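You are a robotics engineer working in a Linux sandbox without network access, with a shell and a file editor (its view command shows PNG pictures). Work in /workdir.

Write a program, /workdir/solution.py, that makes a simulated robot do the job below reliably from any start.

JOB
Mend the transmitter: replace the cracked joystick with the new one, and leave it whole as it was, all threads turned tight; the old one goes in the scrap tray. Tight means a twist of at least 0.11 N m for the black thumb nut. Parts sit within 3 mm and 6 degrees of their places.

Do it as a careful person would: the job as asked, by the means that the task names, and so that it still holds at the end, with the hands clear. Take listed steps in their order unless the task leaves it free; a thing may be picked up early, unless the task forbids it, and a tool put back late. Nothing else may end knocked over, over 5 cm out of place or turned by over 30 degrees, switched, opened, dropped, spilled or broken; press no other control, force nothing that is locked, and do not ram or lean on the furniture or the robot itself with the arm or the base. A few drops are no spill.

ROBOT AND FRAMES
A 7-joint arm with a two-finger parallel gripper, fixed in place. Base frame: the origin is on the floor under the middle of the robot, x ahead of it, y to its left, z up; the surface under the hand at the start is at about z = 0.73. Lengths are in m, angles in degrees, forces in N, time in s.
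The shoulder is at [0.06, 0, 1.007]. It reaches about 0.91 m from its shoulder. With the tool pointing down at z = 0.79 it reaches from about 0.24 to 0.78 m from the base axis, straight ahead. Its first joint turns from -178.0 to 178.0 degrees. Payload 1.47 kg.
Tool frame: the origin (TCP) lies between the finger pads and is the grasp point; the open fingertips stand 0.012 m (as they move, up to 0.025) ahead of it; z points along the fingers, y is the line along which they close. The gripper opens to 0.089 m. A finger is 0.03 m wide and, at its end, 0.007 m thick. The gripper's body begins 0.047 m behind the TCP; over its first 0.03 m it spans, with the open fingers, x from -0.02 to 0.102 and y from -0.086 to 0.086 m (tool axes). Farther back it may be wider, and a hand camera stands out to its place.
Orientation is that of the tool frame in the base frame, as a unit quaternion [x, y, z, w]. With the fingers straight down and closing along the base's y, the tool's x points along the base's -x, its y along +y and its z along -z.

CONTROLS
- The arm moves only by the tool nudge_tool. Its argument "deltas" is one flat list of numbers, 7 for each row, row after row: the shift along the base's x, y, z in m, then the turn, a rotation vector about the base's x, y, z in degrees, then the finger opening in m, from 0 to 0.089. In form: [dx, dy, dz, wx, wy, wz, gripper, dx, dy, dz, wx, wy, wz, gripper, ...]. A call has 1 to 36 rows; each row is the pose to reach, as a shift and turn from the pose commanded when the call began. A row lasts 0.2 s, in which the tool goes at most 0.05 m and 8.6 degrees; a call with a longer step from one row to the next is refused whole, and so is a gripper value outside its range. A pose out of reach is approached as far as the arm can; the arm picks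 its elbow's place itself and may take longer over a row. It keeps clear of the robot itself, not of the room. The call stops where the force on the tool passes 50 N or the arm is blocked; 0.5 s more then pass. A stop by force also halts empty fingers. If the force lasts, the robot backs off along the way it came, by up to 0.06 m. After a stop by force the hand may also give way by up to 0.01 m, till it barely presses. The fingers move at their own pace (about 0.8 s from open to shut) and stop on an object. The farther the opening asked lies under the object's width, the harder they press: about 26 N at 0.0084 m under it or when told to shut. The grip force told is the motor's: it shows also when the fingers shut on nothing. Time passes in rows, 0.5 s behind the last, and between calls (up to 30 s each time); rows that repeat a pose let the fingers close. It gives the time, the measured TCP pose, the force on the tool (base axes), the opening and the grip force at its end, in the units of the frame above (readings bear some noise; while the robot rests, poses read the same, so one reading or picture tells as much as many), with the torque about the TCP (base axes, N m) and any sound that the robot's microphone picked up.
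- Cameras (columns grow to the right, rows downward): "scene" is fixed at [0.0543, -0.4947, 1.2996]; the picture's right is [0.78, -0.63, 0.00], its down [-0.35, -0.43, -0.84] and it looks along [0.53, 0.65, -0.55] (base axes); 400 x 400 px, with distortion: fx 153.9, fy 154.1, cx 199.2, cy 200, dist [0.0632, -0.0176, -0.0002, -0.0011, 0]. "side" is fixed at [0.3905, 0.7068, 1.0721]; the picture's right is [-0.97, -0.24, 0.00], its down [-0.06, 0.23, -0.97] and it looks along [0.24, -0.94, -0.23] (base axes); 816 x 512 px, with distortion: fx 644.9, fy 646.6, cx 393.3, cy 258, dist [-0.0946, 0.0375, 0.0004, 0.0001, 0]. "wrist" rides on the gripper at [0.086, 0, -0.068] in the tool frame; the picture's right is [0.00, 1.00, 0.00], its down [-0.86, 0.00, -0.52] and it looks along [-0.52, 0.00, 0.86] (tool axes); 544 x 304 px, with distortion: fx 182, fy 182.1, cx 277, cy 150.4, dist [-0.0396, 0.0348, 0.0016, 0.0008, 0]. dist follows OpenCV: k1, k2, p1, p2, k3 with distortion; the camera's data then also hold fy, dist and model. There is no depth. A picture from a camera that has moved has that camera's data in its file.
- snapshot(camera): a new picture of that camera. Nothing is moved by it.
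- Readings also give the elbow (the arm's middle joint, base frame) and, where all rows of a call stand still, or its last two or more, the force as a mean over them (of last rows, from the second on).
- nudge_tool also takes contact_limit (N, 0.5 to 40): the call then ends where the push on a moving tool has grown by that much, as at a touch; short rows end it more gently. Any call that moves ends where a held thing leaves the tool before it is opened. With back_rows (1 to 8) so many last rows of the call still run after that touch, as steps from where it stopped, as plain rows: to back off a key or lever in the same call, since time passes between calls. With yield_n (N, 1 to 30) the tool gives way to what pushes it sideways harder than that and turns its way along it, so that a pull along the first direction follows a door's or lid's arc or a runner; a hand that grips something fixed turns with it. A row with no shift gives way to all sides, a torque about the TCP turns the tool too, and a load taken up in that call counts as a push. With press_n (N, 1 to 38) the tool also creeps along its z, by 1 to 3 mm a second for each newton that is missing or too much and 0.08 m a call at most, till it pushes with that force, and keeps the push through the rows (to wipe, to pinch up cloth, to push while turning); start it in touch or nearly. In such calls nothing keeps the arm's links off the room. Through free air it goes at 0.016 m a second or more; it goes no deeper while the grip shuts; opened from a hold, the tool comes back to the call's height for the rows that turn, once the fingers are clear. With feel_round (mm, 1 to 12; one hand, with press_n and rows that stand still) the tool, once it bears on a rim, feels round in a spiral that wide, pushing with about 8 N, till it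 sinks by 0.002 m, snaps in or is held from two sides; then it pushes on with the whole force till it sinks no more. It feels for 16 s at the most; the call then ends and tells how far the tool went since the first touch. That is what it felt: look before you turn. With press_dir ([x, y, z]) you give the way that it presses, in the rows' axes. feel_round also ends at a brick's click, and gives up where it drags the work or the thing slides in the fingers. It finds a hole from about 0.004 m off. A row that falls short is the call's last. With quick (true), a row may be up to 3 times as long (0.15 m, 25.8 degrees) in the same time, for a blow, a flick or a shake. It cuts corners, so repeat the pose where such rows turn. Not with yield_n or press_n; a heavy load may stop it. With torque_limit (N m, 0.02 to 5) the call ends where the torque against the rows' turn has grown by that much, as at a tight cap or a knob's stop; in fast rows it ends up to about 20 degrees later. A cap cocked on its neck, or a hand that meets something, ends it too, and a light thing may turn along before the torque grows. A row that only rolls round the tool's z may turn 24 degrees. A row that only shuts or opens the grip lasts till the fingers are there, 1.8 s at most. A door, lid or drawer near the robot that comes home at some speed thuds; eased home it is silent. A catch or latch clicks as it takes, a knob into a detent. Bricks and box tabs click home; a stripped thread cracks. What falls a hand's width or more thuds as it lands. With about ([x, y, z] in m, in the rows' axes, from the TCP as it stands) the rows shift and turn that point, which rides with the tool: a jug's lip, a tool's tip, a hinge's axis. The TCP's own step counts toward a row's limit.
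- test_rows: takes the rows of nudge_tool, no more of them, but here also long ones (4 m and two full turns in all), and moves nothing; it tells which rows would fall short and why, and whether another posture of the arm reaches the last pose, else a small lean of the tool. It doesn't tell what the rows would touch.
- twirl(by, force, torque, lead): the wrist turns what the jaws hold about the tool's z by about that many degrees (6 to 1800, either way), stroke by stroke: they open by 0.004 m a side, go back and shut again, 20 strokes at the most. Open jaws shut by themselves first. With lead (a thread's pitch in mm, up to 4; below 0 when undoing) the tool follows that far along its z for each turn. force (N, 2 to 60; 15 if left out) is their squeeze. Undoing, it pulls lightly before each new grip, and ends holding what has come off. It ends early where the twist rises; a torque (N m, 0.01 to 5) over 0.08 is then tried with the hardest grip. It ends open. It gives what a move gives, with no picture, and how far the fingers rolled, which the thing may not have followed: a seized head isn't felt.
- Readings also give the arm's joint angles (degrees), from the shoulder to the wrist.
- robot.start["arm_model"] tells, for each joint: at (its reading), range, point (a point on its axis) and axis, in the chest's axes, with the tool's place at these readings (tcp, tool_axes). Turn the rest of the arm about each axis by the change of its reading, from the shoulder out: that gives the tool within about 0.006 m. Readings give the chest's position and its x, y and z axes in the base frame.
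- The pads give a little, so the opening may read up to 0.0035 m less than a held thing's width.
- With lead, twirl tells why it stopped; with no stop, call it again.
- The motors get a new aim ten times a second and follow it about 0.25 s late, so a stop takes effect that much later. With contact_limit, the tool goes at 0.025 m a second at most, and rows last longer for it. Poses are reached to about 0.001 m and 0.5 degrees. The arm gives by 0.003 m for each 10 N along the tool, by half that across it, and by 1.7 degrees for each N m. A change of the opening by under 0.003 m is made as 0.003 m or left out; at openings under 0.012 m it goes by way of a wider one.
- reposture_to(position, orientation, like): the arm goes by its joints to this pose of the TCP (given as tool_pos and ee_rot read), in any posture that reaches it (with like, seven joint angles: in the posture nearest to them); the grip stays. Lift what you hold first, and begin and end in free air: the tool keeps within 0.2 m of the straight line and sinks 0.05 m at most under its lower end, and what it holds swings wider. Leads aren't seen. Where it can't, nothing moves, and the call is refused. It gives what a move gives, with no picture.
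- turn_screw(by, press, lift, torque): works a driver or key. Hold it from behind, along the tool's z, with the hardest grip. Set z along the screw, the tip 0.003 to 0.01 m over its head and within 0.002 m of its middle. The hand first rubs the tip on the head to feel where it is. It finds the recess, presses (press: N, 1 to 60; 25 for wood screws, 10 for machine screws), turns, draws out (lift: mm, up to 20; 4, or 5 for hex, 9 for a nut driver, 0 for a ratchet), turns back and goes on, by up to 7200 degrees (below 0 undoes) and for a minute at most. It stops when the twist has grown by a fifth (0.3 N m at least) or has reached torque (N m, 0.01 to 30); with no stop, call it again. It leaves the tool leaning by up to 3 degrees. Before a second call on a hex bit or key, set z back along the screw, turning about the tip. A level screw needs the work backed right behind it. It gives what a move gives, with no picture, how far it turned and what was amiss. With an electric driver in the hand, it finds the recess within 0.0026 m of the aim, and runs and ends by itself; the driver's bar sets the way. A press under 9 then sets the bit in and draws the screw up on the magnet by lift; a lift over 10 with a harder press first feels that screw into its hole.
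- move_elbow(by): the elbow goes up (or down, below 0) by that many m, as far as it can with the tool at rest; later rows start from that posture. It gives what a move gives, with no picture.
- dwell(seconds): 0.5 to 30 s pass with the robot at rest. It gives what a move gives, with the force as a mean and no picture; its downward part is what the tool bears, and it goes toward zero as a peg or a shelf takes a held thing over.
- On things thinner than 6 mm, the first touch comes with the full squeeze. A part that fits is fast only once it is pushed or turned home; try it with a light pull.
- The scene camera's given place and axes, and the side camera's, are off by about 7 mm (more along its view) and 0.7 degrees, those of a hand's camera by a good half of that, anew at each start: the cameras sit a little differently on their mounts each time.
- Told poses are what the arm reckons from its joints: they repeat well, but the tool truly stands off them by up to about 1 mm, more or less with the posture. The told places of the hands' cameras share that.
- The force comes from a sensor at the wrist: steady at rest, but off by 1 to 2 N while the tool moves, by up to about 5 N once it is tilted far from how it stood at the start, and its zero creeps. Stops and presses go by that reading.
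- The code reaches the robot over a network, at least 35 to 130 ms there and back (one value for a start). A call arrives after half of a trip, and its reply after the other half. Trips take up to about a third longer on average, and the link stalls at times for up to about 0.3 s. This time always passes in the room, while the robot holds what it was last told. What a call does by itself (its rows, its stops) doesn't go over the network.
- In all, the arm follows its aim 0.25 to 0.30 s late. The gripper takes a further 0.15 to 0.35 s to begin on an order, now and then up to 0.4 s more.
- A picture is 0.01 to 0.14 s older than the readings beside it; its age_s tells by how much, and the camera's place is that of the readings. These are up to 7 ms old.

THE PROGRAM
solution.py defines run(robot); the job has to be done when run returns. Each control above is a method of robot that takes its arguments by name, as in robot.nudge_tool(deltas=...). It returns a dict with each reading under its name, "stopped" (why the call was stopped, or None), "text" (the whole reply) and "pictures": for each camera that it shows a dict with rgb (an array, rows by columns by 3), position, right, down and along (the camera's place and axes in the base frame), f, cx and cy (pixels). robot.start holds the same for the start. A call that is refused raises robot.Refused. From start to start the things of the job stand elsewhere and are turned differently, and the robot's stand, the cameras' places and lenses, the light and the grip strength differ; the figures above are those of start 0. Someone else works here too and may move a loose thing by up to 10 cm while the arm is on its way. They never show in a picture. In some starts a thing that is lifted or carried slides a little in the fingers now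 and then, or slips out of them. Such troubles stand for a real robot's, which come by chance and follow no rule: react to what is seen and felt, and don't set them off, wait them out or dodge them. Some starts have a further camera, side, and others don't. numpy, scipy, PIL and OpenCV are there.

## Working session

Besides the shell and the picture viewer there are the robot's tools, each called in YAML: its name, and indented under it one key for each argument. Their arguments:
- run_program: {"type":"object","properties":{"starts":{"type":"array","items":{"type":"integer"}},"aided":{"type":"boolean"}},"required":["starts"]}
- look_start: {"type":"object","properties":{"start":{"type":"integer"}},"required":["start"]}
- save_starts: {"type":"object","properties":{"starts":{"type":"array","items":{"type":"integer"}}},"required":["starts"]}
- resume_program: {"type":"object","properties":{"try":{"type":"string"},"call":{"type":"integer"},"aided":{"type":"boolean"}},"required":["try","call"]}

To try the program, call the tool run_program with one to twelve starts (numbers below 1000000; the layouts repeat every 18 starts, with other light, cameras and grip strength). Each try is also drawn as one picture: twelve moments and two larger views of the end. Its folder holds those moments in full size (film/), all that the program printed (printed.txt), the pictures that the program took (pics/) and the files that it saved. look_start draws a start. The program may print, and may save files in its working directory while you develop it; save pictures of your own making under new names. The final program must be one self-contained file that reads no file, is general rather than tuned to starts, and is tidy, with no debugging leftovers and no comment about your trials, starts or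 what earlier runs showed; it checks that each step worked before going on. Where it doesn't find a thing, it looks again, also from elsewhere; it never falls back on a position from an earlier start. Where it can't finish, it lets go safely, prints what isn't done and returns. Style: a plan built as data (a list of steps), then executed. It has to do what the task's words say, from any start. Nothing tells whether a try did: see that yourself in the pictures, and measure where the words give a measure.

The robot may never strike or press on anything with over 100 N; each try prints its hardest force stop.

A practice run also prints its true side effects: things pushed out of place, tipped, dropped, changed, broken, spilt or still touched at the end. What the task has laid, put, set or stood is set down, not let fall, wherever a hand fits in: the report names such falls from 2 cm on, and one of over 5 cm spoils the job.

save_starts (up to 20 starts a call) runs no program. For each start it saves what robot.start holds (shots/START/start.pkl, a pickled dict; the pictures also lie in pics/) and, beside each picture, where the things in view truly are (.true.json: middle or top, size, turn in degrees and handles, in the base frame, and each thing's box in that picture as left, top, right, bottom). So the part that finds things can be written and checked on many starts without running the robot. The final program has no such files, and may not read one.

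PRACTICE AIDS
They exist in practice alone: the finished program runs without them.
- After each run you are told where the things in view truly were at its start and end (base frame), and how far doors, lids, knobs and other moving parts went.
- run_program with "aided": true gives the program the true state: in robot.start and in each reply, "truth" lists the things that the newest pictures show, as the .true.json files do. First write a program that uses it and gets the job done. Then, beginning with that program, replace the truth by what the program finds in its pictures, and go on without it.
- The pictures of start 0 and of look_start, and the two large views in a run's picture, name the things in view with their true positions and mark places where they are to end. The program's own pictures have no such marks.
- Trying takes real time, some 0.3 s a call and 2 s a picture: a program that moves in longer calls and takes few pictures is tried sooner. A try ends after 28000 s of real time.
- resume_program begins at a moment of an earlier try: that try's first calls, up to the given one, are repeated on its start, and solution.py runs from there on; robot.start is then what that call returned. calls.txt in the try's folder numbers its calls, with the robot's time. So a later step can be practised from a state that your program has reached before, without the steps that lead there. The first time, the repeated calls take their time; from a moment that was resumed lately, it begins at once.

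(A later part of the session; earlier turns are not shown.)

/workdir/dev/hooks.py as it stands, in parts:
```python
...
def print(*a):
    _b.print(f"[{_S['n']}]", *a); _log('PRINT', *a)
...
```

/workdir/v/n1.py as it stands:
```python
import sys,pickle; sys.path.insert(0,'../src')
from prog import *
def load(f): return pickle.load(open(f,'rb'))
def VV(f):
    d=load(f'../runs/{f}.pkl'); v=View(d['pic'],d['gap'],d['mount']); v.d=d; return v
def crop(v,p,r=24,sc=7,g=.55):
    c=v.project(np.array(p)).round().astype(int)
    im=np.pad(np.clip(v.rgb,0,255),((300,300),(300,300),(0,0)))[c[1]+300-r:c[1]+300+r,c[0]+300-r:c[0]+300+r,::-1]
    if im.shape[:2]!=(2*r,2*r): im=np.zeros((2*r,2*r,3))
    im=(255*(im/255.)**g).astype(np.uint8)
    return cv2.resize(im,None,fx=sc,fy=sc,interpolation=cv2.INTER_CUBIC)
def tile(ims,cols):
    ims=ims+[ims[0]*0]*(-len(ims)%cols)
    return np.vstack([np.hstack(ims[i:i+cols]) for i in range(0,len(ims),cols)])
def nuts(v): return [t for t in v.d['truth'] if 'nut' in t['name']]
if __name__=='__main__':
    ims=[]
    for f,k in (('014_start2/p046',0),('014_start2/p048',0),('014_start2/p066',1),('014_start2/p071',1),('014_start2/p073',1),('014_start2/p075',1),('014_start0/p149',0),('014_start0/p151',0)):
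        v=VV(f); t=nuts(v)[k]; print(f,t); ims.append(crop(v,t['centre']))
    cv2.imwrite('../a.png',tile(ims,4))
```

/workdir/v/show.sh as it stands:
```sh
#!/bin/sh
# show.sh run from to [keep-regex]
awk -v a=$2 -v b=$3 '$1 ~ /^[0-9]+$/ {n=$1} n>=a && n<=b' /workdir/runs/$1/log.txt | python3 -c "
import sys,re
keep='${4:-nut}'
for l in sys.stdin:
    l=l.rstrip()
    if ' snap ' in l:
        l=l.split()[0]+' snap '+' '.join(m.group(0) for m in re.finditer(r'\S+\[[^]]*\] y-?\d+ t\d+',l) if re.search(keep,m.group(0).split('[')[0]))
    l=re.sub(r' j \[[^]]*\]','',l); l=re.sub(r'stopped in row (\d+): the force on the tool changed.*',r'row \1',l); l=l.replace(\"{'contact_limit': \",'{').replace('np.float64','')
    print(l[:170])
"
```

run_program:
  starts: [0,1,2,4,5,6,7,9,15,16,17,10]
  aided: true

```text
start 0: the program ran to its end; ended at 761 s after 256 calls; force stops 0; side effects: trainer cracked was dropped, not set down; picture: runs/019_start0/film.png
truly, at the start (base frame, m): new joystick middle [0.68, 0.195, 0.758], turned 114.0 degrees; joystick middle [0.622, -0.048, 0.782], turned -90.0 degrees; orange face plate middle [0.622, -0.01, 0.785], turned -90.0 degrees; black thumb nut middle [0.622, 0.065, 0.789], turned -90.0 degrees; black thumb nut middle [0.622, -0.085, 0.789], turned -90.0 degrees; cracked joystick middle [0.622, 0.028, 0.782], turned -90.0 degrees; scrap tray inside top [0.585, -0.265, 0.733], turned -95.0 degrees; scrap tray middle [0.585, -0.265, 0.742], turned -95.0 degrees; grey transmitter middle [0.616, -0.01, 0.765], turned -90.0 degrees
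truly, at the end (base frame, m): new joystick middle [0.623, 0.036, 0.798], turned -174.0 degrees; joystick middle [0.621, -0.048, 0.782], turned -90.0 degrees; orange face plate middle [0.389, -0.01, 0.745], turned -90.0 degrees; black thumb nut middle [0.662, -0.163, 0.736], turned -89.0 degrees; black thumb nut middle [0.501, -0.163, 0.738], turned -151.0 degrees; cracked joystick middle [0.608, 0.286, 0.758], turned 75.0 degrees; scrap tray inside top [0.585, -0.266, 0.733], turned -96.0 degrees; grey transmitter middle [0.616, -0.01, 0.765], turned -90.0 degrees; scrap tray middle [0.585, -0.266, 0.742], turned -96.0 degrees
old joystick edge (array([   4.,  205., -108.]), 0, [0.73, 0.786])
new joystick seat (array([  0.,   0., -67.]), 0, [0.77, 0.826])
left nut edge (array([  53.,  -57., -129.]), 180, [0.73, 0.743])
right nut lean (array([ 32., -93., -92.]), 90, [0.727, 0.75])
[229] trouble: the arm fell short of its goal
[248] trouble: the arm fell short of its goal
[256] not done: drop

start 1: the program ran to its end; ended at 569 s after 144 calls; force stops 0; side effects: none; picture: runs/019_start1/film.png
truly, at the start (base frame, m): new joystick middle [0.596, -0.192, 0.758], turned 15.0 degrees; joystick middle [0.441, -0.509, 0.782], turned -135.0 degrees; orange face plate middle [0.468, -0.482, 0.785], turned -135.0 degrees; black thumb nut middle [0.521, -0.429, 0.789], turned -135.0 degrees; black thumb nut middle [0.415, -0.535, 0.789], turned -135.0 degrees; cracked joystick middle [0.495, -0.455, 0.782], turned -135.0 degrees; scrap tray inside top [0.293, -0.672, 0.733], turned -122.0 degrees
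truly, at the end (base frame, m): new joystick middle [0.66, -0.458, 0.753], turned 85.0 degrees; joystick middle [0.44, -0.509, 0.782], turned -135.0 degrees; orange face plate middle [0.304, -0.32, 0.745], turned -135.0 degrees; black thumb nut middle [0.403, -0.334, 0.736], turned 67.0 degrees; black thumb nut middle [0.318, -0.419, 0.736], turned 68.0 degrees; cracked joystick middle [0.484, -0.458, 0.794], turned -135.0 degrees; scrap tray inside top [0.293, -0.672, 0.733], turned -122.0 degrees; transmitter leaflet middle [0.708, -0.596, 0.863], turned -143.0 degrees; grey transmitter middle [0.463, -0.478, 0.765], turned -135.0 degrees; scrap tray middle [0.293, -0.672, 0.742], turned -122.0 degrees; lid middle [1.054, -0.361, 0.883], turned -120.0 degrees; penetrating oil can middle [1.054, -0.361, 0.811], turned -120.0 degrees
old joystick seat (array([ -1.,  -0., -67.]), 0, [0.77, 0.826])
new joystick seat (array([ 164.,   -1., -113.]), 90, [0.73, 0.776])
[140] trouble: the arm fell short of its goal
[143] trouble: row 1 steps farther than a row can; nothing moved
[144] not done: drop; drop; drop; drop

start 2: the program ran to its end; ended at 711 s after 238 calls; force stops 0; side effects: none; picture: runs/019_start2/film.png
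truly, at the start (base frame, m): new joystick middle [0.765, -0.304, 0.758], turned -97.0 degrees; joystick middle [0.583, -0.439, 0.782], turned -135.0 degrees; orange face plate middle [0.609, -0.412, 0.785], turned -135.0 degrees; black thumb nut middle [0.662, -0.359, 0.789], turned -135.0 degrees; black thumb nut middle [0.556, -0.465, 0.789], turned -135.0 degrees; cracked joystick middle [0.636, -0.385, 0.782], turned -135.0 degrees; scrap tray inside top [0.353, -0.549, 0.733], turned -145.0 degrees; grey transmitter middle [0.605, -0.407, 0.765], turned -135.0 degrees; scrap tray middle [0.353, -0.549, 0.742], turned -145.0 degrees
truly, at the end (base frame, m): new joystick middle [0.459, -0.477, 0.749], turned -19.0 degrees; joystick middle [0.583, -0.438, 0.782], turned -135.0 degrees; orange face plate middle [0.446, -0.249, 0.745], turned -135.0 degrees; black thumb nut middle [0.778, -0.232, 0.738], turned -19.0 degrees; black thumb nut middle [0.462, -0.351, 0.736], turned 67.0 degrees; cracked joystick middle [0.631, -0.379, 0.795], turned -120.0 degrees; scrap tray inside top [0.353, -0.549, 0.733], turned -145.0 degrees; grey transmitter middle [0.605, -0.407, 0.765], turned -135.0 degrees; transmitter leaflet middle [0.764, -0.565, 0.863], turned -137.0 degrees
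old joystick seat (array([ -9.,   5., -71.]), 33, [0.754, 0.836])
new joystick edge (array([ -63.,  -22., -117.]), 120, [0.715, 0.783])
[190] trouble: the left nut could not be taken
left nut edge (array([ 102.,  109., -128.]), 90, [0.727, 0.75])
[237] trouble: the arm fell short of its goal
[238] not done: drop; drop; drop

start 4: the program ran to its end; ended at 751 s after 256 calls; force stops 0; side effects: none; picture: runs/019_start4/film.png
truly, at the start (base frame, m): new joystick middle [0.636, 0.402, 0.758], turned -155.0 degrees; joystick middle [0.622, 0.052, 0.782], turned -90.0 degrees; orange face plate middle [0.622, 0.09, 0.785], turned -90.0 degrees; black thumb nut middle [0.622, 0.165, 0.789], turned -90.0 degrees; black thumb nut middle [0.622, 0.015, 0.789], turned -90.0 degrees; cracked joystick middle [0.622, 0.128, 0.782], turned -90.0 degrees; scrap tray inside top [0.499, -0.105, 0.733], turned -108.0 degrees; scrap tray middle [0.499, -0.105, 0.742], turned -108.0 degrees; grey transmitter middle [0.616, 0.09, 0.765], turned -90.0 degrees
truly, at the end (base frame, m): new joystick middle [0.577, 0.314, 0.753], turned 139.0 degrees; joystick middle [0.622, 0.053, 0.782], turned -90.0 degrees; orange face plate middle [0.617, 0.111, 0.815], turned -94.0 degrees; black thumb nut middle [0.48, 0.302, 0.738], turned -41.0 degrees; black thumb nut middle [0.484, 0.055, 0.736], turned -134.0 degrees; cracked joystick middle [0.622, 0.128, 0.782], turned -90.0 degrees; scrap tray inside top [0.499, -0.105, 0.733], turned -108.0 degrees; grey transmitter middle [0.616, 0.09, 0.765], turned -90.0 degrees; transmitter leaflet middle [0.838, 0.131, 0.863], turned -89.0 degrees; scrap tray middle [0.499, -0.105, 0.742], turned -108.0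 degrees
plate seat (array([ -1.,   0., -50.]), 0, [0.8, 0.831])
left nut edge (array([-114.,  124., -127.]), 90, [0.727, 0.75])
[177] trouble: the right nut could not be taken
right nut lean (array([ 74.,  20., -95.]), 0, [0.73, 0.743])
new joystick lean (array([ 22.,  44., -77.]), 90, [0.73, 0.776])
[256] done: the transmitter is mended

start 5: the program ran to its end; ended at 670 s after 203 calls; force stops 0; side effects: none; picture: runs/019_start5/film.png
truly, at the start (base frame, m): new joystick middle [0.515, 0.096, 0.758], turned 169.0 degrees; joystick middle [0.622, -0.098, 0.782], turned -90.0 degrees; orange face plate middle [0.622, -0.06, 0.785], turned -90.0 degrees; black thumb nut middle [0.622, 0.015, 0.789], turned -90.0 degrees; black thumb nut middle [0.622, -0.135, 0.789], turned -90.0 degrees; cracked joystick middle [0.622, -0.022, 0.782], turned -90.0 degrees; scrap tray inside top [0.56, -0.37, 0.733], turned -119.0 degrees; scrap tray middle [0.56, -0.37, 0.742], turned -119.0 degrees
truly, at the end (base frame, m): new joystick middle [0.535, -0.095, 0.798], turned 34.0 degrees; joystick middle [0.622, -0.098, 0.782], turned -90.0 degrees; orange face plate middle [0.641, -0.06, 0.801], turned -89.0 degrees; black thumb nut middle [0.555, -0.15, 0.776], turned -175.0 degrees; black thumb nut middle [0.453, -0.143, 0.738], turned 135.0 degrees; cracked joystick middle [0.622, -0.021, 0.782], turned -90.0 degrees; scrap tray inside top [0.56, -0.37, 0.733], turned -119.0 degrees; grey transmitter middle [0.616, -0.06, 0.765], turned -90.0 degrees; scrap tray middle [0.56, -0.37, 0.742], turned -119.0 degrees; transmitter leaflet middle [0.871, -0.175, 0.863], turned -77.0 degrees
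plate seat (array([ 18.,   3., -64.]), 42, [0.77, 0.831])
left nut edge (array([ -1.,  -1., -89.]), 0, [0.77, 0.783])
right nut lean (array([ 18., -23., -92.]), 90, [0.727, 0.75])
new joystick edge (array([ -0.,  -0., -68.]), 0, [0.77, 0.826])
[203] done: the transmitter is mended

start 6: the program ran to its end; ended at 479 s after 91 calls; force stops 0; side effects: none; picture: runs/019_start6/film.png
truly, at the start (base frame, m): new joystick middle [0.675, -0.3, 0.758], turned -116.0 degrees; joystick middle [0.441, -0.509, 0.782], turned -135.0 degrees; orange face plate middle [0.468, -0.482, 0.785], turned -135.0 degrees; black thumb nut middle [0.521, -0.429, 0.789], turned -135.0 degrees; black thumb nut middle [0.415, -0.535, 0.789], turned -135.0 degrees; cracked joystick middle [0.495, -0.455, 0.782], turned -135.0 degrees; scrap tray inside top [0.333, -0.644, 0.733], turned -123.0 degrees
truly, at the end (base frame, m): new joystick middle [0.675, -0.3, 0.758], turned -116.0 degrees; joystick middle [0.441, -0.509, 0.782], turned -135.0 degrees; orange face plate middle [0.467, -0.482, 0.785], turned -135.0 degrees; black thumb nut middle [0.506, -0.429, 0.791], turned 139.0 degrees; black thumb nut middle [0.47, -0.619, 0.738], turned 67.0 degrees; cracked joystick middle [0.495, -0.455, 0.782], turned -135.0 degrees; scrap tray inside top [0.333, -0.644, 0.733], turned -123.0 degrees; grey transmitter middle [0.463, -0.478, 0.765], turned -135.0 degrees; scrap tray middle [0.333, -0.644, 0.742], turned -123.0 degrees; transmitter leaflet middle [0.664, -0.638, 0.863], turned -121.0 degrees
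left nut seat (array([-10.,   4., -75.]), 90, [0.78, 0.803])
right nut seat (array([  55.,  -80., -128.]), 90, [0.727, 0.75])
[88] trouble: the arm fell short of its goal
[90] trouble: the arm fell short of its goal
[91] not done: drop; drop

start 7: the program ran to its end; ended at 689 s after 202 calls; force stops 0; side effects: none; picture: runs/019_start7/film.png
truly, at the start (base frame, m): new joystick middle [0.54, 0.266, 0.758], turned -17.0 degrees; joystick middle [0.622, 0.052, 0.782], turned -90.0 degrees; orange face plate middle [0.622, 0.09, 0.785], turned -90.0 degrees; black thumb nut middle [0.622, 0.165, 0.789], turned -90.0 degrees; black thumb nut middle [0.622, 0.015, 0.789], turned -90.0 degrees; cracked joystick middle [0.622, 0.128, 0.782], turned -90.0 degrees; scrap tray inside top [0.562, -0.142, 0.733], turned -87.0 degrees; grey transmitter middle [0.616, 0.09, 0.765], turned -90.0 degrees; scrap tray middle [0.562, -0.142, 0.742], turned -87.0 degrees
truly, at the end (base frame, m): new joystick middle [0.494, -0.045, 0.753], turned -28.0 degrees; joystick middle [0.621, 0.052, 0.782], turned -90.0 degrees; orange face plate middle [0.65, 0.106, 0.802], turned -79.0 degrees; black thumb nut middle [0.607, 0.002, 0.776], turned 40.0 degrees; black thumb nut middle [0.364, -0.203, 0.738], turned -37.0 degrees; cracked joystick middle [0.622, 0.128, 0.782], turned -90.0 degrees; scrap tray inside top [0.561, -0.151, 0.733], turned -84.0 degrees; scrap tray middle [0.561, -0.151, 0.742], turned -84.0 degrees; grey transmitter middle [0.616, 0.09, 0.765], turned -90.0 degrees; transmitter leaflet middle [0.898, 0.083, 0.863], turned -94.0 degrees
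plate seat (array([ 21.,  -4., -63.]), 48, [0.77, 0.833])
left nut edge (array([ -1.,   0., -89.]), 0, [0.77, 0.783])
right nut lean (array([167., -33., -54.]), 0, [0.77, 0.783])
new joystick edge (array([ -88.,  -44., -112.]), 90, [0.73, 0.776])
[202] done: the transmitter is mended

start 9: the program ran to its end; ended at 712 s after 227 calls; force stops 0; side effects: none; picture: runs/019_start9/film.png
truly, at the start (base frame, m): new joystick middle [0.513, -0.289, 0.758], turned 171.0 degrees; joystick middle [0.441, -0.509, 0.782], turned -135.0 degrees; orange face plate middle [0.468, -0.482, 0.785], turned -135.0 degrees; black thumb nut middle [0.521, -0.429, 0.789], turned -135.0 degrees; black thumb nut middle [0.415, -0.535, 0.789], turned -135.0 degrees; cracked joystick middle [0.495, -0.455, 0.782], turned -135.0 degrees; scrap tray inside top [0.25, -0.704, 0.733], turned -135.0 degrees; grey transmitter middle [0.464, -0.478, 0.765], turned -135.0 degrees
truly, at the end (base frame, m): new joystick middle [0.513, -0.444, 0.785], turned -56.0 degrees; joystick middle [0.44, -0.51, 0.782], turned -135.0 degrees; orange face plate middle [0.304, -0.319, 0.745], turned -136.0 degrees; black thumb nut middle [0.327, -0.351, 0.738], turned 47.0 degrees; black thumb nut middle [0.32, -0.419, 0.736], turned 67.0 degrees; cracked joystick middle [0.46, -0.462, 0.798], turned -138.0 degrees; scrap tray inside top [0.25, -0.704, 0.733], turned -135.0 degrees
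old joystick seat (array([  0.,   0., -68.]), 0, [0.77, 0.826])
new joystick seat (array([ 13.,   8., -80.]), 90, [0.754, 0.815])
left nut edge (array([ -72.,   16., -129.]), 0, [0.73, 0.743])
[205] trouble: the right nut is nowhere to be seen
[226] trouble: the right nut is nowhere to be seen
[227] not done: drop; drop

start 15: the program ran to its end; ended at 555 s after 134 calls; force stops 0; side effects: none; picture: runs/019_start15/film.png
truly, at the start (base frame, m): new joystick middle [0.428, 0.149, 0.758], turned -52.0 degrees; joystick middle [0.622, -0.048, 0.782], turned -90.0 degrees; orange face plate middle [0.622, -0.01, 0.785], turned -90.0 degrees; black thumb nut middle [0.622, 0.065, 0.789], turned -90.0 degrees; black thumb nut middle [0.622, -0.085, 0.789], turned -90.0 degrees; cracked joystick middle [0.622, 0.028, 0.782], turned -90.0 degrees; scrap tray inside top [0.617, -0.26, 0.733], turned -111.0 degrees; grey transmitter middle [0.616, -0.01, 0.765], turned -90.0 degrees; scrap tray middle [0.617, -0.26, 0.742], turned -111.0 degrees
truly, at the end (base frame, m): new joystick middle [0.579, 0.197, 0.758], turned -120.0 degrees; joystick middle [0.622, -0.048, 0.782], turned -90.0 degrees; orange face plate middle [0.622, -0.01, 0.785], turned -90.0 degrees; black thumb nut middle [0.554, 0.073, 0.778], turned 100.0 degrees; black thumb nut middle [0.728, -0.129, 0.738], turned 103.0 degrees; cracked joystick middle [0.622, 0.028, 0.782], turned -90.0 degrees; scrap tray inside top [0.617, -0.26, 0.733], turned -111.0 degrees; grey transmitter middle [0.616, -0.01, 0.765], turned -90.0 degrees; transmitter leaflet middle [0.896, 0.07, 0.863], turned -97.0 degrees
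left nut seat (array([-63.,   7., -88.]), 90, [0.767, 0.79])
right nut seat (array([ 102.,  -42., -127.]), 47, [0.725, 0.752])
new joystick lean (array([ 59.,  16., -72.]), 0, [0.73, 0.786])
[134] done: the transmitter is mended

start 16: the program ran to its end; ended at 572 s after 145 calls; force stops 0; side effects: trainer nut1 is still touched; picture: runs/019_start16/film.png
truly, at the start (base frame, m): new joystick middle [0.676, 0.096, 0.758], turned 84.0 degrees; joystick middle [0.622, -0.098, 0.782], turned -90.0 degrees; orange face plate middle [0.622, -0.06, 0.785], turned -90.0 degrees; black thumb nut middle [0.622, 0.015, 0.789], turned -90.0 degrees; black thumb nut middle [0.622, -0.135, 0.789], turned -90.0 degrees; cracked joystick middle [0.622, -0.022, 0.782], turned -90.0 degrees; scrap tray inside top [0.682, -0.314, 0.733], turned -89.0 degrees
truly, at the end (base frame, m): new joystick middle [0.676, 0.096, 0.758], turned 84.0 degrees; joystick middle [0.621, -0.098, 0.782], turned -90.0 degrees; orange face plate middle [0.598, -0.076, 0.802], turned -88.0 degrees; black thumb nut middle [0.709, -0.279, 0.739], turned -127.0 degrees; black thumb nut middle [0.473, -0.12, 0.737], turned 112.0 degrees; cracked joystick middle [0.622, -0.022, 0.782], turned -90.0 degrees; scrap tray inside top [0.682, -0.314, 0.733], turned -89.0 degrees; grey transmitter middle [0.616, -0.06, 0.765], turned -90.0 degrees; scrap tray middle [0.682, -0.314, 0.742], turned -89.0 degrees; transmitter leaflet middle [0.877, -0.138, 0.863], turned -92.0 degrees
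plate seat (array([-13.,   2., -63.]), 48, [0.77, 0.833])
left nut edge (array([  81., -120., -126.]), 0, [0.733, 0.746])
[145] trouble: there is no room for the right nut
[145] trouble: there is no room for the right nut
[145] trouble: there is no room for the right nut
[145] trouble: there is no room for the right nut
[145] trouble: there is no room for the right nut
[145] trouble: there is no room for the right nut
[145] trouble: there is no room for the right nut
[145] trouble: there is no room for the right nut
[145] not done: drop; drop

start 17: the program ran to its end; ended at 538 s after 128 calls; force stops 0; side effects: none; picture: runs/019_start17/film.png
truly, at the start (base frame, m): new joystick middle [0.639, -0.453, 0.758], turned -118.0 degrees; joystick middle [0.441, -0.509, 0.782], turned -135.0 degrees; orange face plate middle [0.468, -0.482, 0.785], turned -135.0 degrees; black thumb nut middle [0.521, -0.429, 0.789], turned -135.0 degrees; black thumb nut middle [0.415, -0.535, 0.789], turned -135.0 degrees; cracked joystick middle [0.495, -0.455, 0.782], turned -135.0 degrees; scrap tray inside top [0.343, -0.662, 0.733], turned -162.0 degrees
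truly, at the end (base frame, m): new joystick middle [0.362, -0.508, 0.798], turned -129.0 degrees; joystick middle [0.441, -0.509, 0.782], turned -135.0 degrees; orange face plate middle [0.468, -0.482, 0.785], turned -135.0 degrees; black thumb nut middle [0.671, -0.278, 0.736], turned 102.0 degrees; black thumb nut middle [0.446, -0.534, 0.79], turned 116.0 degrees; cracked joystick middle [0.495, -0.455, 0.782], turned -135.0 degrees; scrap tray inside top [0.343, -0.662, 0.733], turned -162.0 degrees; grey transmitter middle [0.464, -0.478, 0.765], turned -135.0 degrees; scrap tray middle [0.343, -0.662, 0.742], turned -162.0 degrees; transmitter leaflet middle [0.687, -0.631, 0.863], turned -140.0 degrees
left nut seat (array([-111., -110.,  -76.]), 0, [0.783, 0.796])
right nut seat (array([ 28.,   1., -75.]), 179, [0.783, 0.796])
new joystick edge (array([  2.,  -3., -67.]), 1, [0.769, 0.827])
[128] done: the transmitter is mended

start 10: the program ran to its end; ended at 654 s after 190 calls; force stops 0; side effects: none; picture: runs/019_start10/film.png
truly, at the start (base frame, m): new joystick middle [0.53, 0.114, 0.758], turned 134.0 degrees; joystick middle [0.622, -0.098, 0.782], turned -90.0 degrees; orange face plate middle [0.622, -0.06, 0.785], turned -90.0 degrees; black thumb nut middle [0.622, 0.015, 0.789], turned -90.0 degrees; black thumb nut middle [0.622, -0.135, 0.789], turned -90.0 degrees; cracked joystick middle [0.622, -0.022, 0.782], turned -90.0 degrees; scrap tray inside top [0.623, -0.329, 0.733], turned -71.0 degrees
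truly, at the end (base frame, m): new joystick middle [0.53, 0.114, 0.758], turned 134.0 degrees; joystick middle [0.622, -0.097, 0.782], turned -90.0 degrees; orange face plate middle [0.636, -0.065, 0.804], turned -91.0 degrees; black thumb nut middle [0.596, 0.226, 0.738], turned -93.0 degrees; black thumb nut middle [0.469, -0.12, 0.736], turned 113.0 degrees; cracked joystick middle [0.623, -0.022, 0.783], turned -90.0 degrees; scrap tray inside top [0.623, -0.329, 0.733], turned -71.0 degrees
plate seat (array([  6.,   2., -61.]), 31, [0.775, 0.833])
left nut edge (array([-110., -155., -129.]), 0, [0.73, 0.743])
[168] trouble: the right nut is nowhere to be seen
[189] trouble: the right nut is nowhere to be seen
[190] not done: drop; drop
```

```bash
cd /workdir && v/show.sh 019_start2 146 166 nut | cut -c1-150; echo; v/show.sh 019_start1 136 144 new | cut -c1-150; grep -n "^14[0-3]\|^139" runs/019_start1/log.txt | grep -o "j \[.*" | cut -c1-140
```

```text
146 snap nut[545, -264, 730] y67 t0 nut[462, -351, 730] y67 t0
147 nudge  t569 (439.6 -472.0 865.3 y166.0 t0.3) g 0.0201 F [0.5, 0.0, 0.0] Tz 0.02
== STEP drop left nut call 147
    best_grasp (90, 0, (0.013913884611282484))
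148 nudge  t574 (509.8 -333.0 864.6 y-34.6 t0.1) g 0.0313 F [0.3, -0.1, -0.1] Tz 0.02
149 nudge  t576 (545.4 -264.5 865.7 y44.8 t0.0) g 0.0313 F [0.5, 0.1, 0.0] Tz 0.01
150 snap nut[545, -264, 730] y67 t0 nut[462, -351, 730] y67 t0
    spot ('left nut', True, '(545.1 -264.7 730.5 y44.8 t0.0)', ([1.0], 1))
151 nudge {4.0} t581 (544.9 -264.7 778.2 y44.7 t0.1) g 0.0313 F [0.3, -0.1, 0.0] Tz 0.01
152 snap nut[545, -264, 730] y67 t0 nut[462, -351, 730] y67 t0
    spot ('left nut', True, '(545.5 -265.0 730.5 y44.8 t0.0)', ([0.97], 1))
153 nudge {4.0} t583 (545.3 -264.9 758.0 y44.7 t0.1) g 0.0313 F [0.5, 0.1, -0.1] Tz 0.01
154 snap nut[545, -264, 730] y67 t0 nut[462, -351, 730] y67 t0
    spot ('left nut', False, '(545.5 -265.0 730.5 y44.8 t0.0)', ([0.69], 1))
155 nudge  t585 (545.3 -264.8 865.5 y44.7 t0.0) g 0.0313 F [0.4, 0.0, 0.0] Tz 0.01
    best_grasp (0, 0, (0.013300636144722738))
156 nudge  t586 (545.4 -264.8 865.3 y44.7 t0.1) g 0.0313 F [0.3, 0.0, 0.0] Tz 0.01
157 snap nut[545, -264, 730] y67 t0 nut[462, -351, 730] y67 t0
    spot ('left nut', True, '(544.8 -264.7 730.5 y44.8 t0.0)', ([1.0], 1))
158 nudge {4.0} t592 (545.3 -265.2 778.7 y44.7 t0.1) g 0.0313 F [0.5, 0.1, -0.2] Tz 0.02
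159 snap nut[545, -264, 730] y67 t0 nut[462, -351, 730] y67 t0
    spot ('left nut', True, '(545.2 -264.6 730.5 y44.8 t0.0)', ([0.83], 1))
160 nudge {4.0} t593 (545.1 -265.2 758.3 y44.7 t0.1) g 0.0313 F [0.5, 0.0, 0.2] Tz 0.02
161 snap nut[545, -264, 730] y67 t0 nut[462, -351, 730] y67 t0
    spot ('left nut', False, '(545.2 -264.6 730.5 y44.8 t0.0)', ([0.75], 1))
162 nudge  t596 (545.7 -264.7 865.7 y44.7 t0.0) g 0.0313 F [0.4, 0.0, 0.0] Tz 0.02
    best_grasp (0, 0, (0.013770055175921642))
163 nudge  t597 (545.7 -264.8 865.4 y44.7 t0.1) g 0.0313 F [0.4, 0.0, -0.1] Tz 0.02
164 snap nut[545, -264, 730] y67 t0 nut[462, -351, 730] y67 t0
    spot ('left nut', True, '(544.9 -264.5 730.5 y44.8 t0.0)', ([1.0], 1))
165 nudge {4.0} t602 (545.1 -264.3 778.1 y44.7 t0.1) g 0.0313 F [0.4, 0.1, -0.1] Tz 0.02
166 snap nut[545, -264, 730] y67 t0 nut[462, -351, 730] y67 t0
    spot ('left nut', True, '(544.7 -264.5 730.5 y44.8 t0.0)', ([0.94], 1))

136 nudge  t558 (531.0 -493.3 874.9 y-46.4 t0.2) g 0.0888 F [0.0, -0.3, -0.1] Tz -0.02
137 snap new_joy[660, -458, 730] y85 t90
138 nudge  t562 (510.6 -408.7 875.8 y73.7 t0.2) g 0.0888 F [0.0, -0.7, 0.0] Tz -0.02
139 snap new_joy[660, -458, 730] y85 t90
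140 nudge  t564 (620.5 -444.8 867.6 y80.3 t0.1) g 0.0204 F [0.2, -0.8, -0.1] Tz -0.02
PRINT trouble: the arm fell short of its goal
141 nudge  t566 (620.5 -444.8 867.4 y80.3 t0.1) g 0.0284 F [0.1, -0.5, 0.1] Tz -0.02
== STEP drop new joystick call 141
    best_grasp (180, 28, (0.014953887790037155))
142 nudge  t567 (620.7 -443.1 867.0 y73.0 t1.3) g 0.0604 F [-0.3, -0.3, -0.1] Tz -0.02
PRINT trouble: row 1 steps farther than a row can; nothing moved
144 nudge  t569 (620.7 -443.2 867.0 y73.0 t1.3) g 0.068 F [-0.2, -0.5, 0.0] Tz -0.02
PRINT not done: drop; drop; drop; drop
cpu 1.7621774769999998
j [-39, 67, 2, 28, -2, 84, -118]   
j [-39, 67, 2, 29, -2, 84, -118]   
j [-39, 69, 2, 25, -1, 86, -111]   
```

```bash
cd /workdir/v && cat > d1.py <<'EOF'
from n1 import *
import glob
def cases():
    out=[]
    for f in sorted(glob.glob('../runs/019_start*/data.pkl'),key=lambda x:int(x.split('start')[-1].split('/')[0])):
        for d in load(f):
            d['run']=f.split('/')[2]; out.append(d)
    return out
def views(d,k): return [VV('%s/p%03d'%(d['run'],n)) for n in d[k]]
if __name__=='__main__':
    C=cases()
    for i,d in enumerate(C): print(i,d['run'][4:],d['name'],d['truth'] and (d['truth']['tilt'],d['truth']['foot_top_z'][0]),len(d['high']),len(d['close']),end=' | ')
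    ims=[]
    for f in ('019_start2/p150','019_start2/p152','019_start2/p154','019_start2/p161','019_start2/p166'):
        v=VV(f); ims.append(crop(v,[.545,-.2645,.7365],20,5))
    for d in C:
        if 'nut' in d['name'] and len(d['close'])==5 and d['truth']['tilt']>10:
            ims+=[crop(v,d['truth']['centre'],20,5) for v in views(d,'close')]
    cv2.imwrite('../a.png',tile(ims[:50],10)[:, :]) if len(ims) else 0
EOF
python d1.py
```

```text
0 start0 old joystick (0, 0.73) 3 5 | 1 start0 new joystick (0, 0.77) 3 5 | 2 start0 left nut (180, 0.73) 3 5 | 3 start0 right nut (90, 0.727) 3 5 | 4 start1 old joystick (0, 0.77) 3 5 | 5 start2 old joystick (33, 0.754) 3 5 | 6 start2 new joystick (120, 0.715) 3 5 | 7 start4 plate (0, 0.8) 3 5 | 8 start4 left nut (90, 0.727) 3 5 | 9 start4 right nut (0, 0.73) 3 5 | 10 start4 new joystick (90, 0.73) 3 5 | 11 start5 plate (42, 0.77) 3 5 | 12 start5 left nut (0, 0.77) 3 5 | 13 start5 right nut (90, 0.727) 3 5 | 14 start5 new joystick (0, 0.77) 3 5 | 15 start6 left nut (90, 0.78) 3 5 | 16 start7 plate (48, 0.77) 3 5 | 17 start7 left nut (0, 0.77) 3 5 | 18 start7 right nut (0, 0.77) 3 5 | 19 start7 new joystick (90, 0.73) 3 5 | 20 start9 old joystick (0, 0.77) 3 5 | 21 start9 new joystick (90, 0.754) 3 5 | 22 start9 left nut (0, 0.73) 3 5 | 23 start10 plate (31, 0.775) 3 5 | 24 start10 left nut (0, 0.73) 3 5 | 25 start15 left nut (90, 0.767) 3 5 | 26 start15 right nut (47, 0.725) 3 5 | 27 start15 new joystick (0, 0.73) 3 5 | 28 start16 plate (48, 0.77) 3 5 | 29 start16 left nut (0, 0.733) 3 5 | 30 start17 left nut (0, 0.783) 3 5 | 31 start17 right nut (179, 0.783) 3 5 | 32 start17 new joystick (1, 0.769) 3 5 | 
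```

View /workdir/a.png

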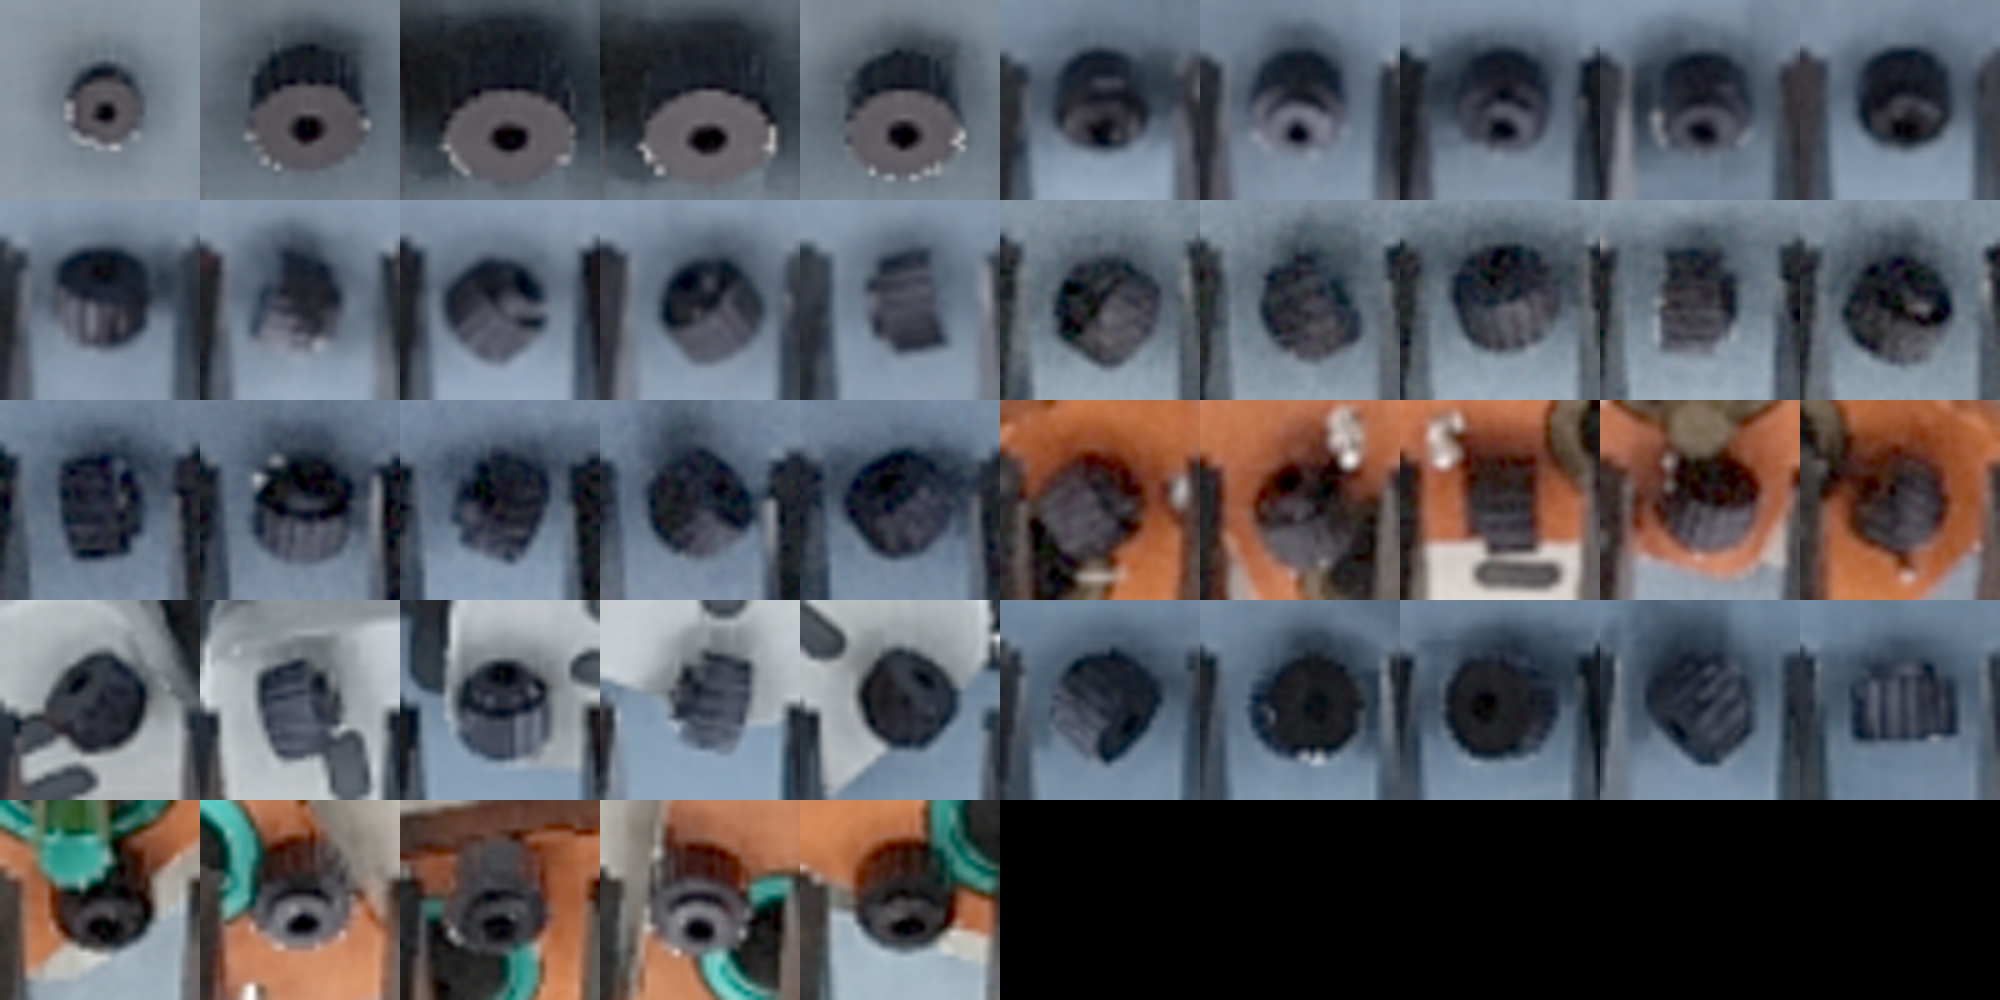

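```bash
cd /workdir/v && python -c "
from d1 import *
C=cases(); ims=[]
for i in (0,5,6,10,21,11,23,7):
    d=C[i]; V=views(d,'close')
    r=55 if 'joy' in d['name'] else 110
    ims+=[cv2.resize(crop(v,d['truth']['centre'],r,2,.7),(240,240),interpolation=cv2.INTER_AREA if r>60 else cv2.INTER_CUBIC) for v in V[:4]]
cv2.imwrite('../a.png',tile(ims,8))
"
```

```text
(no output)
```

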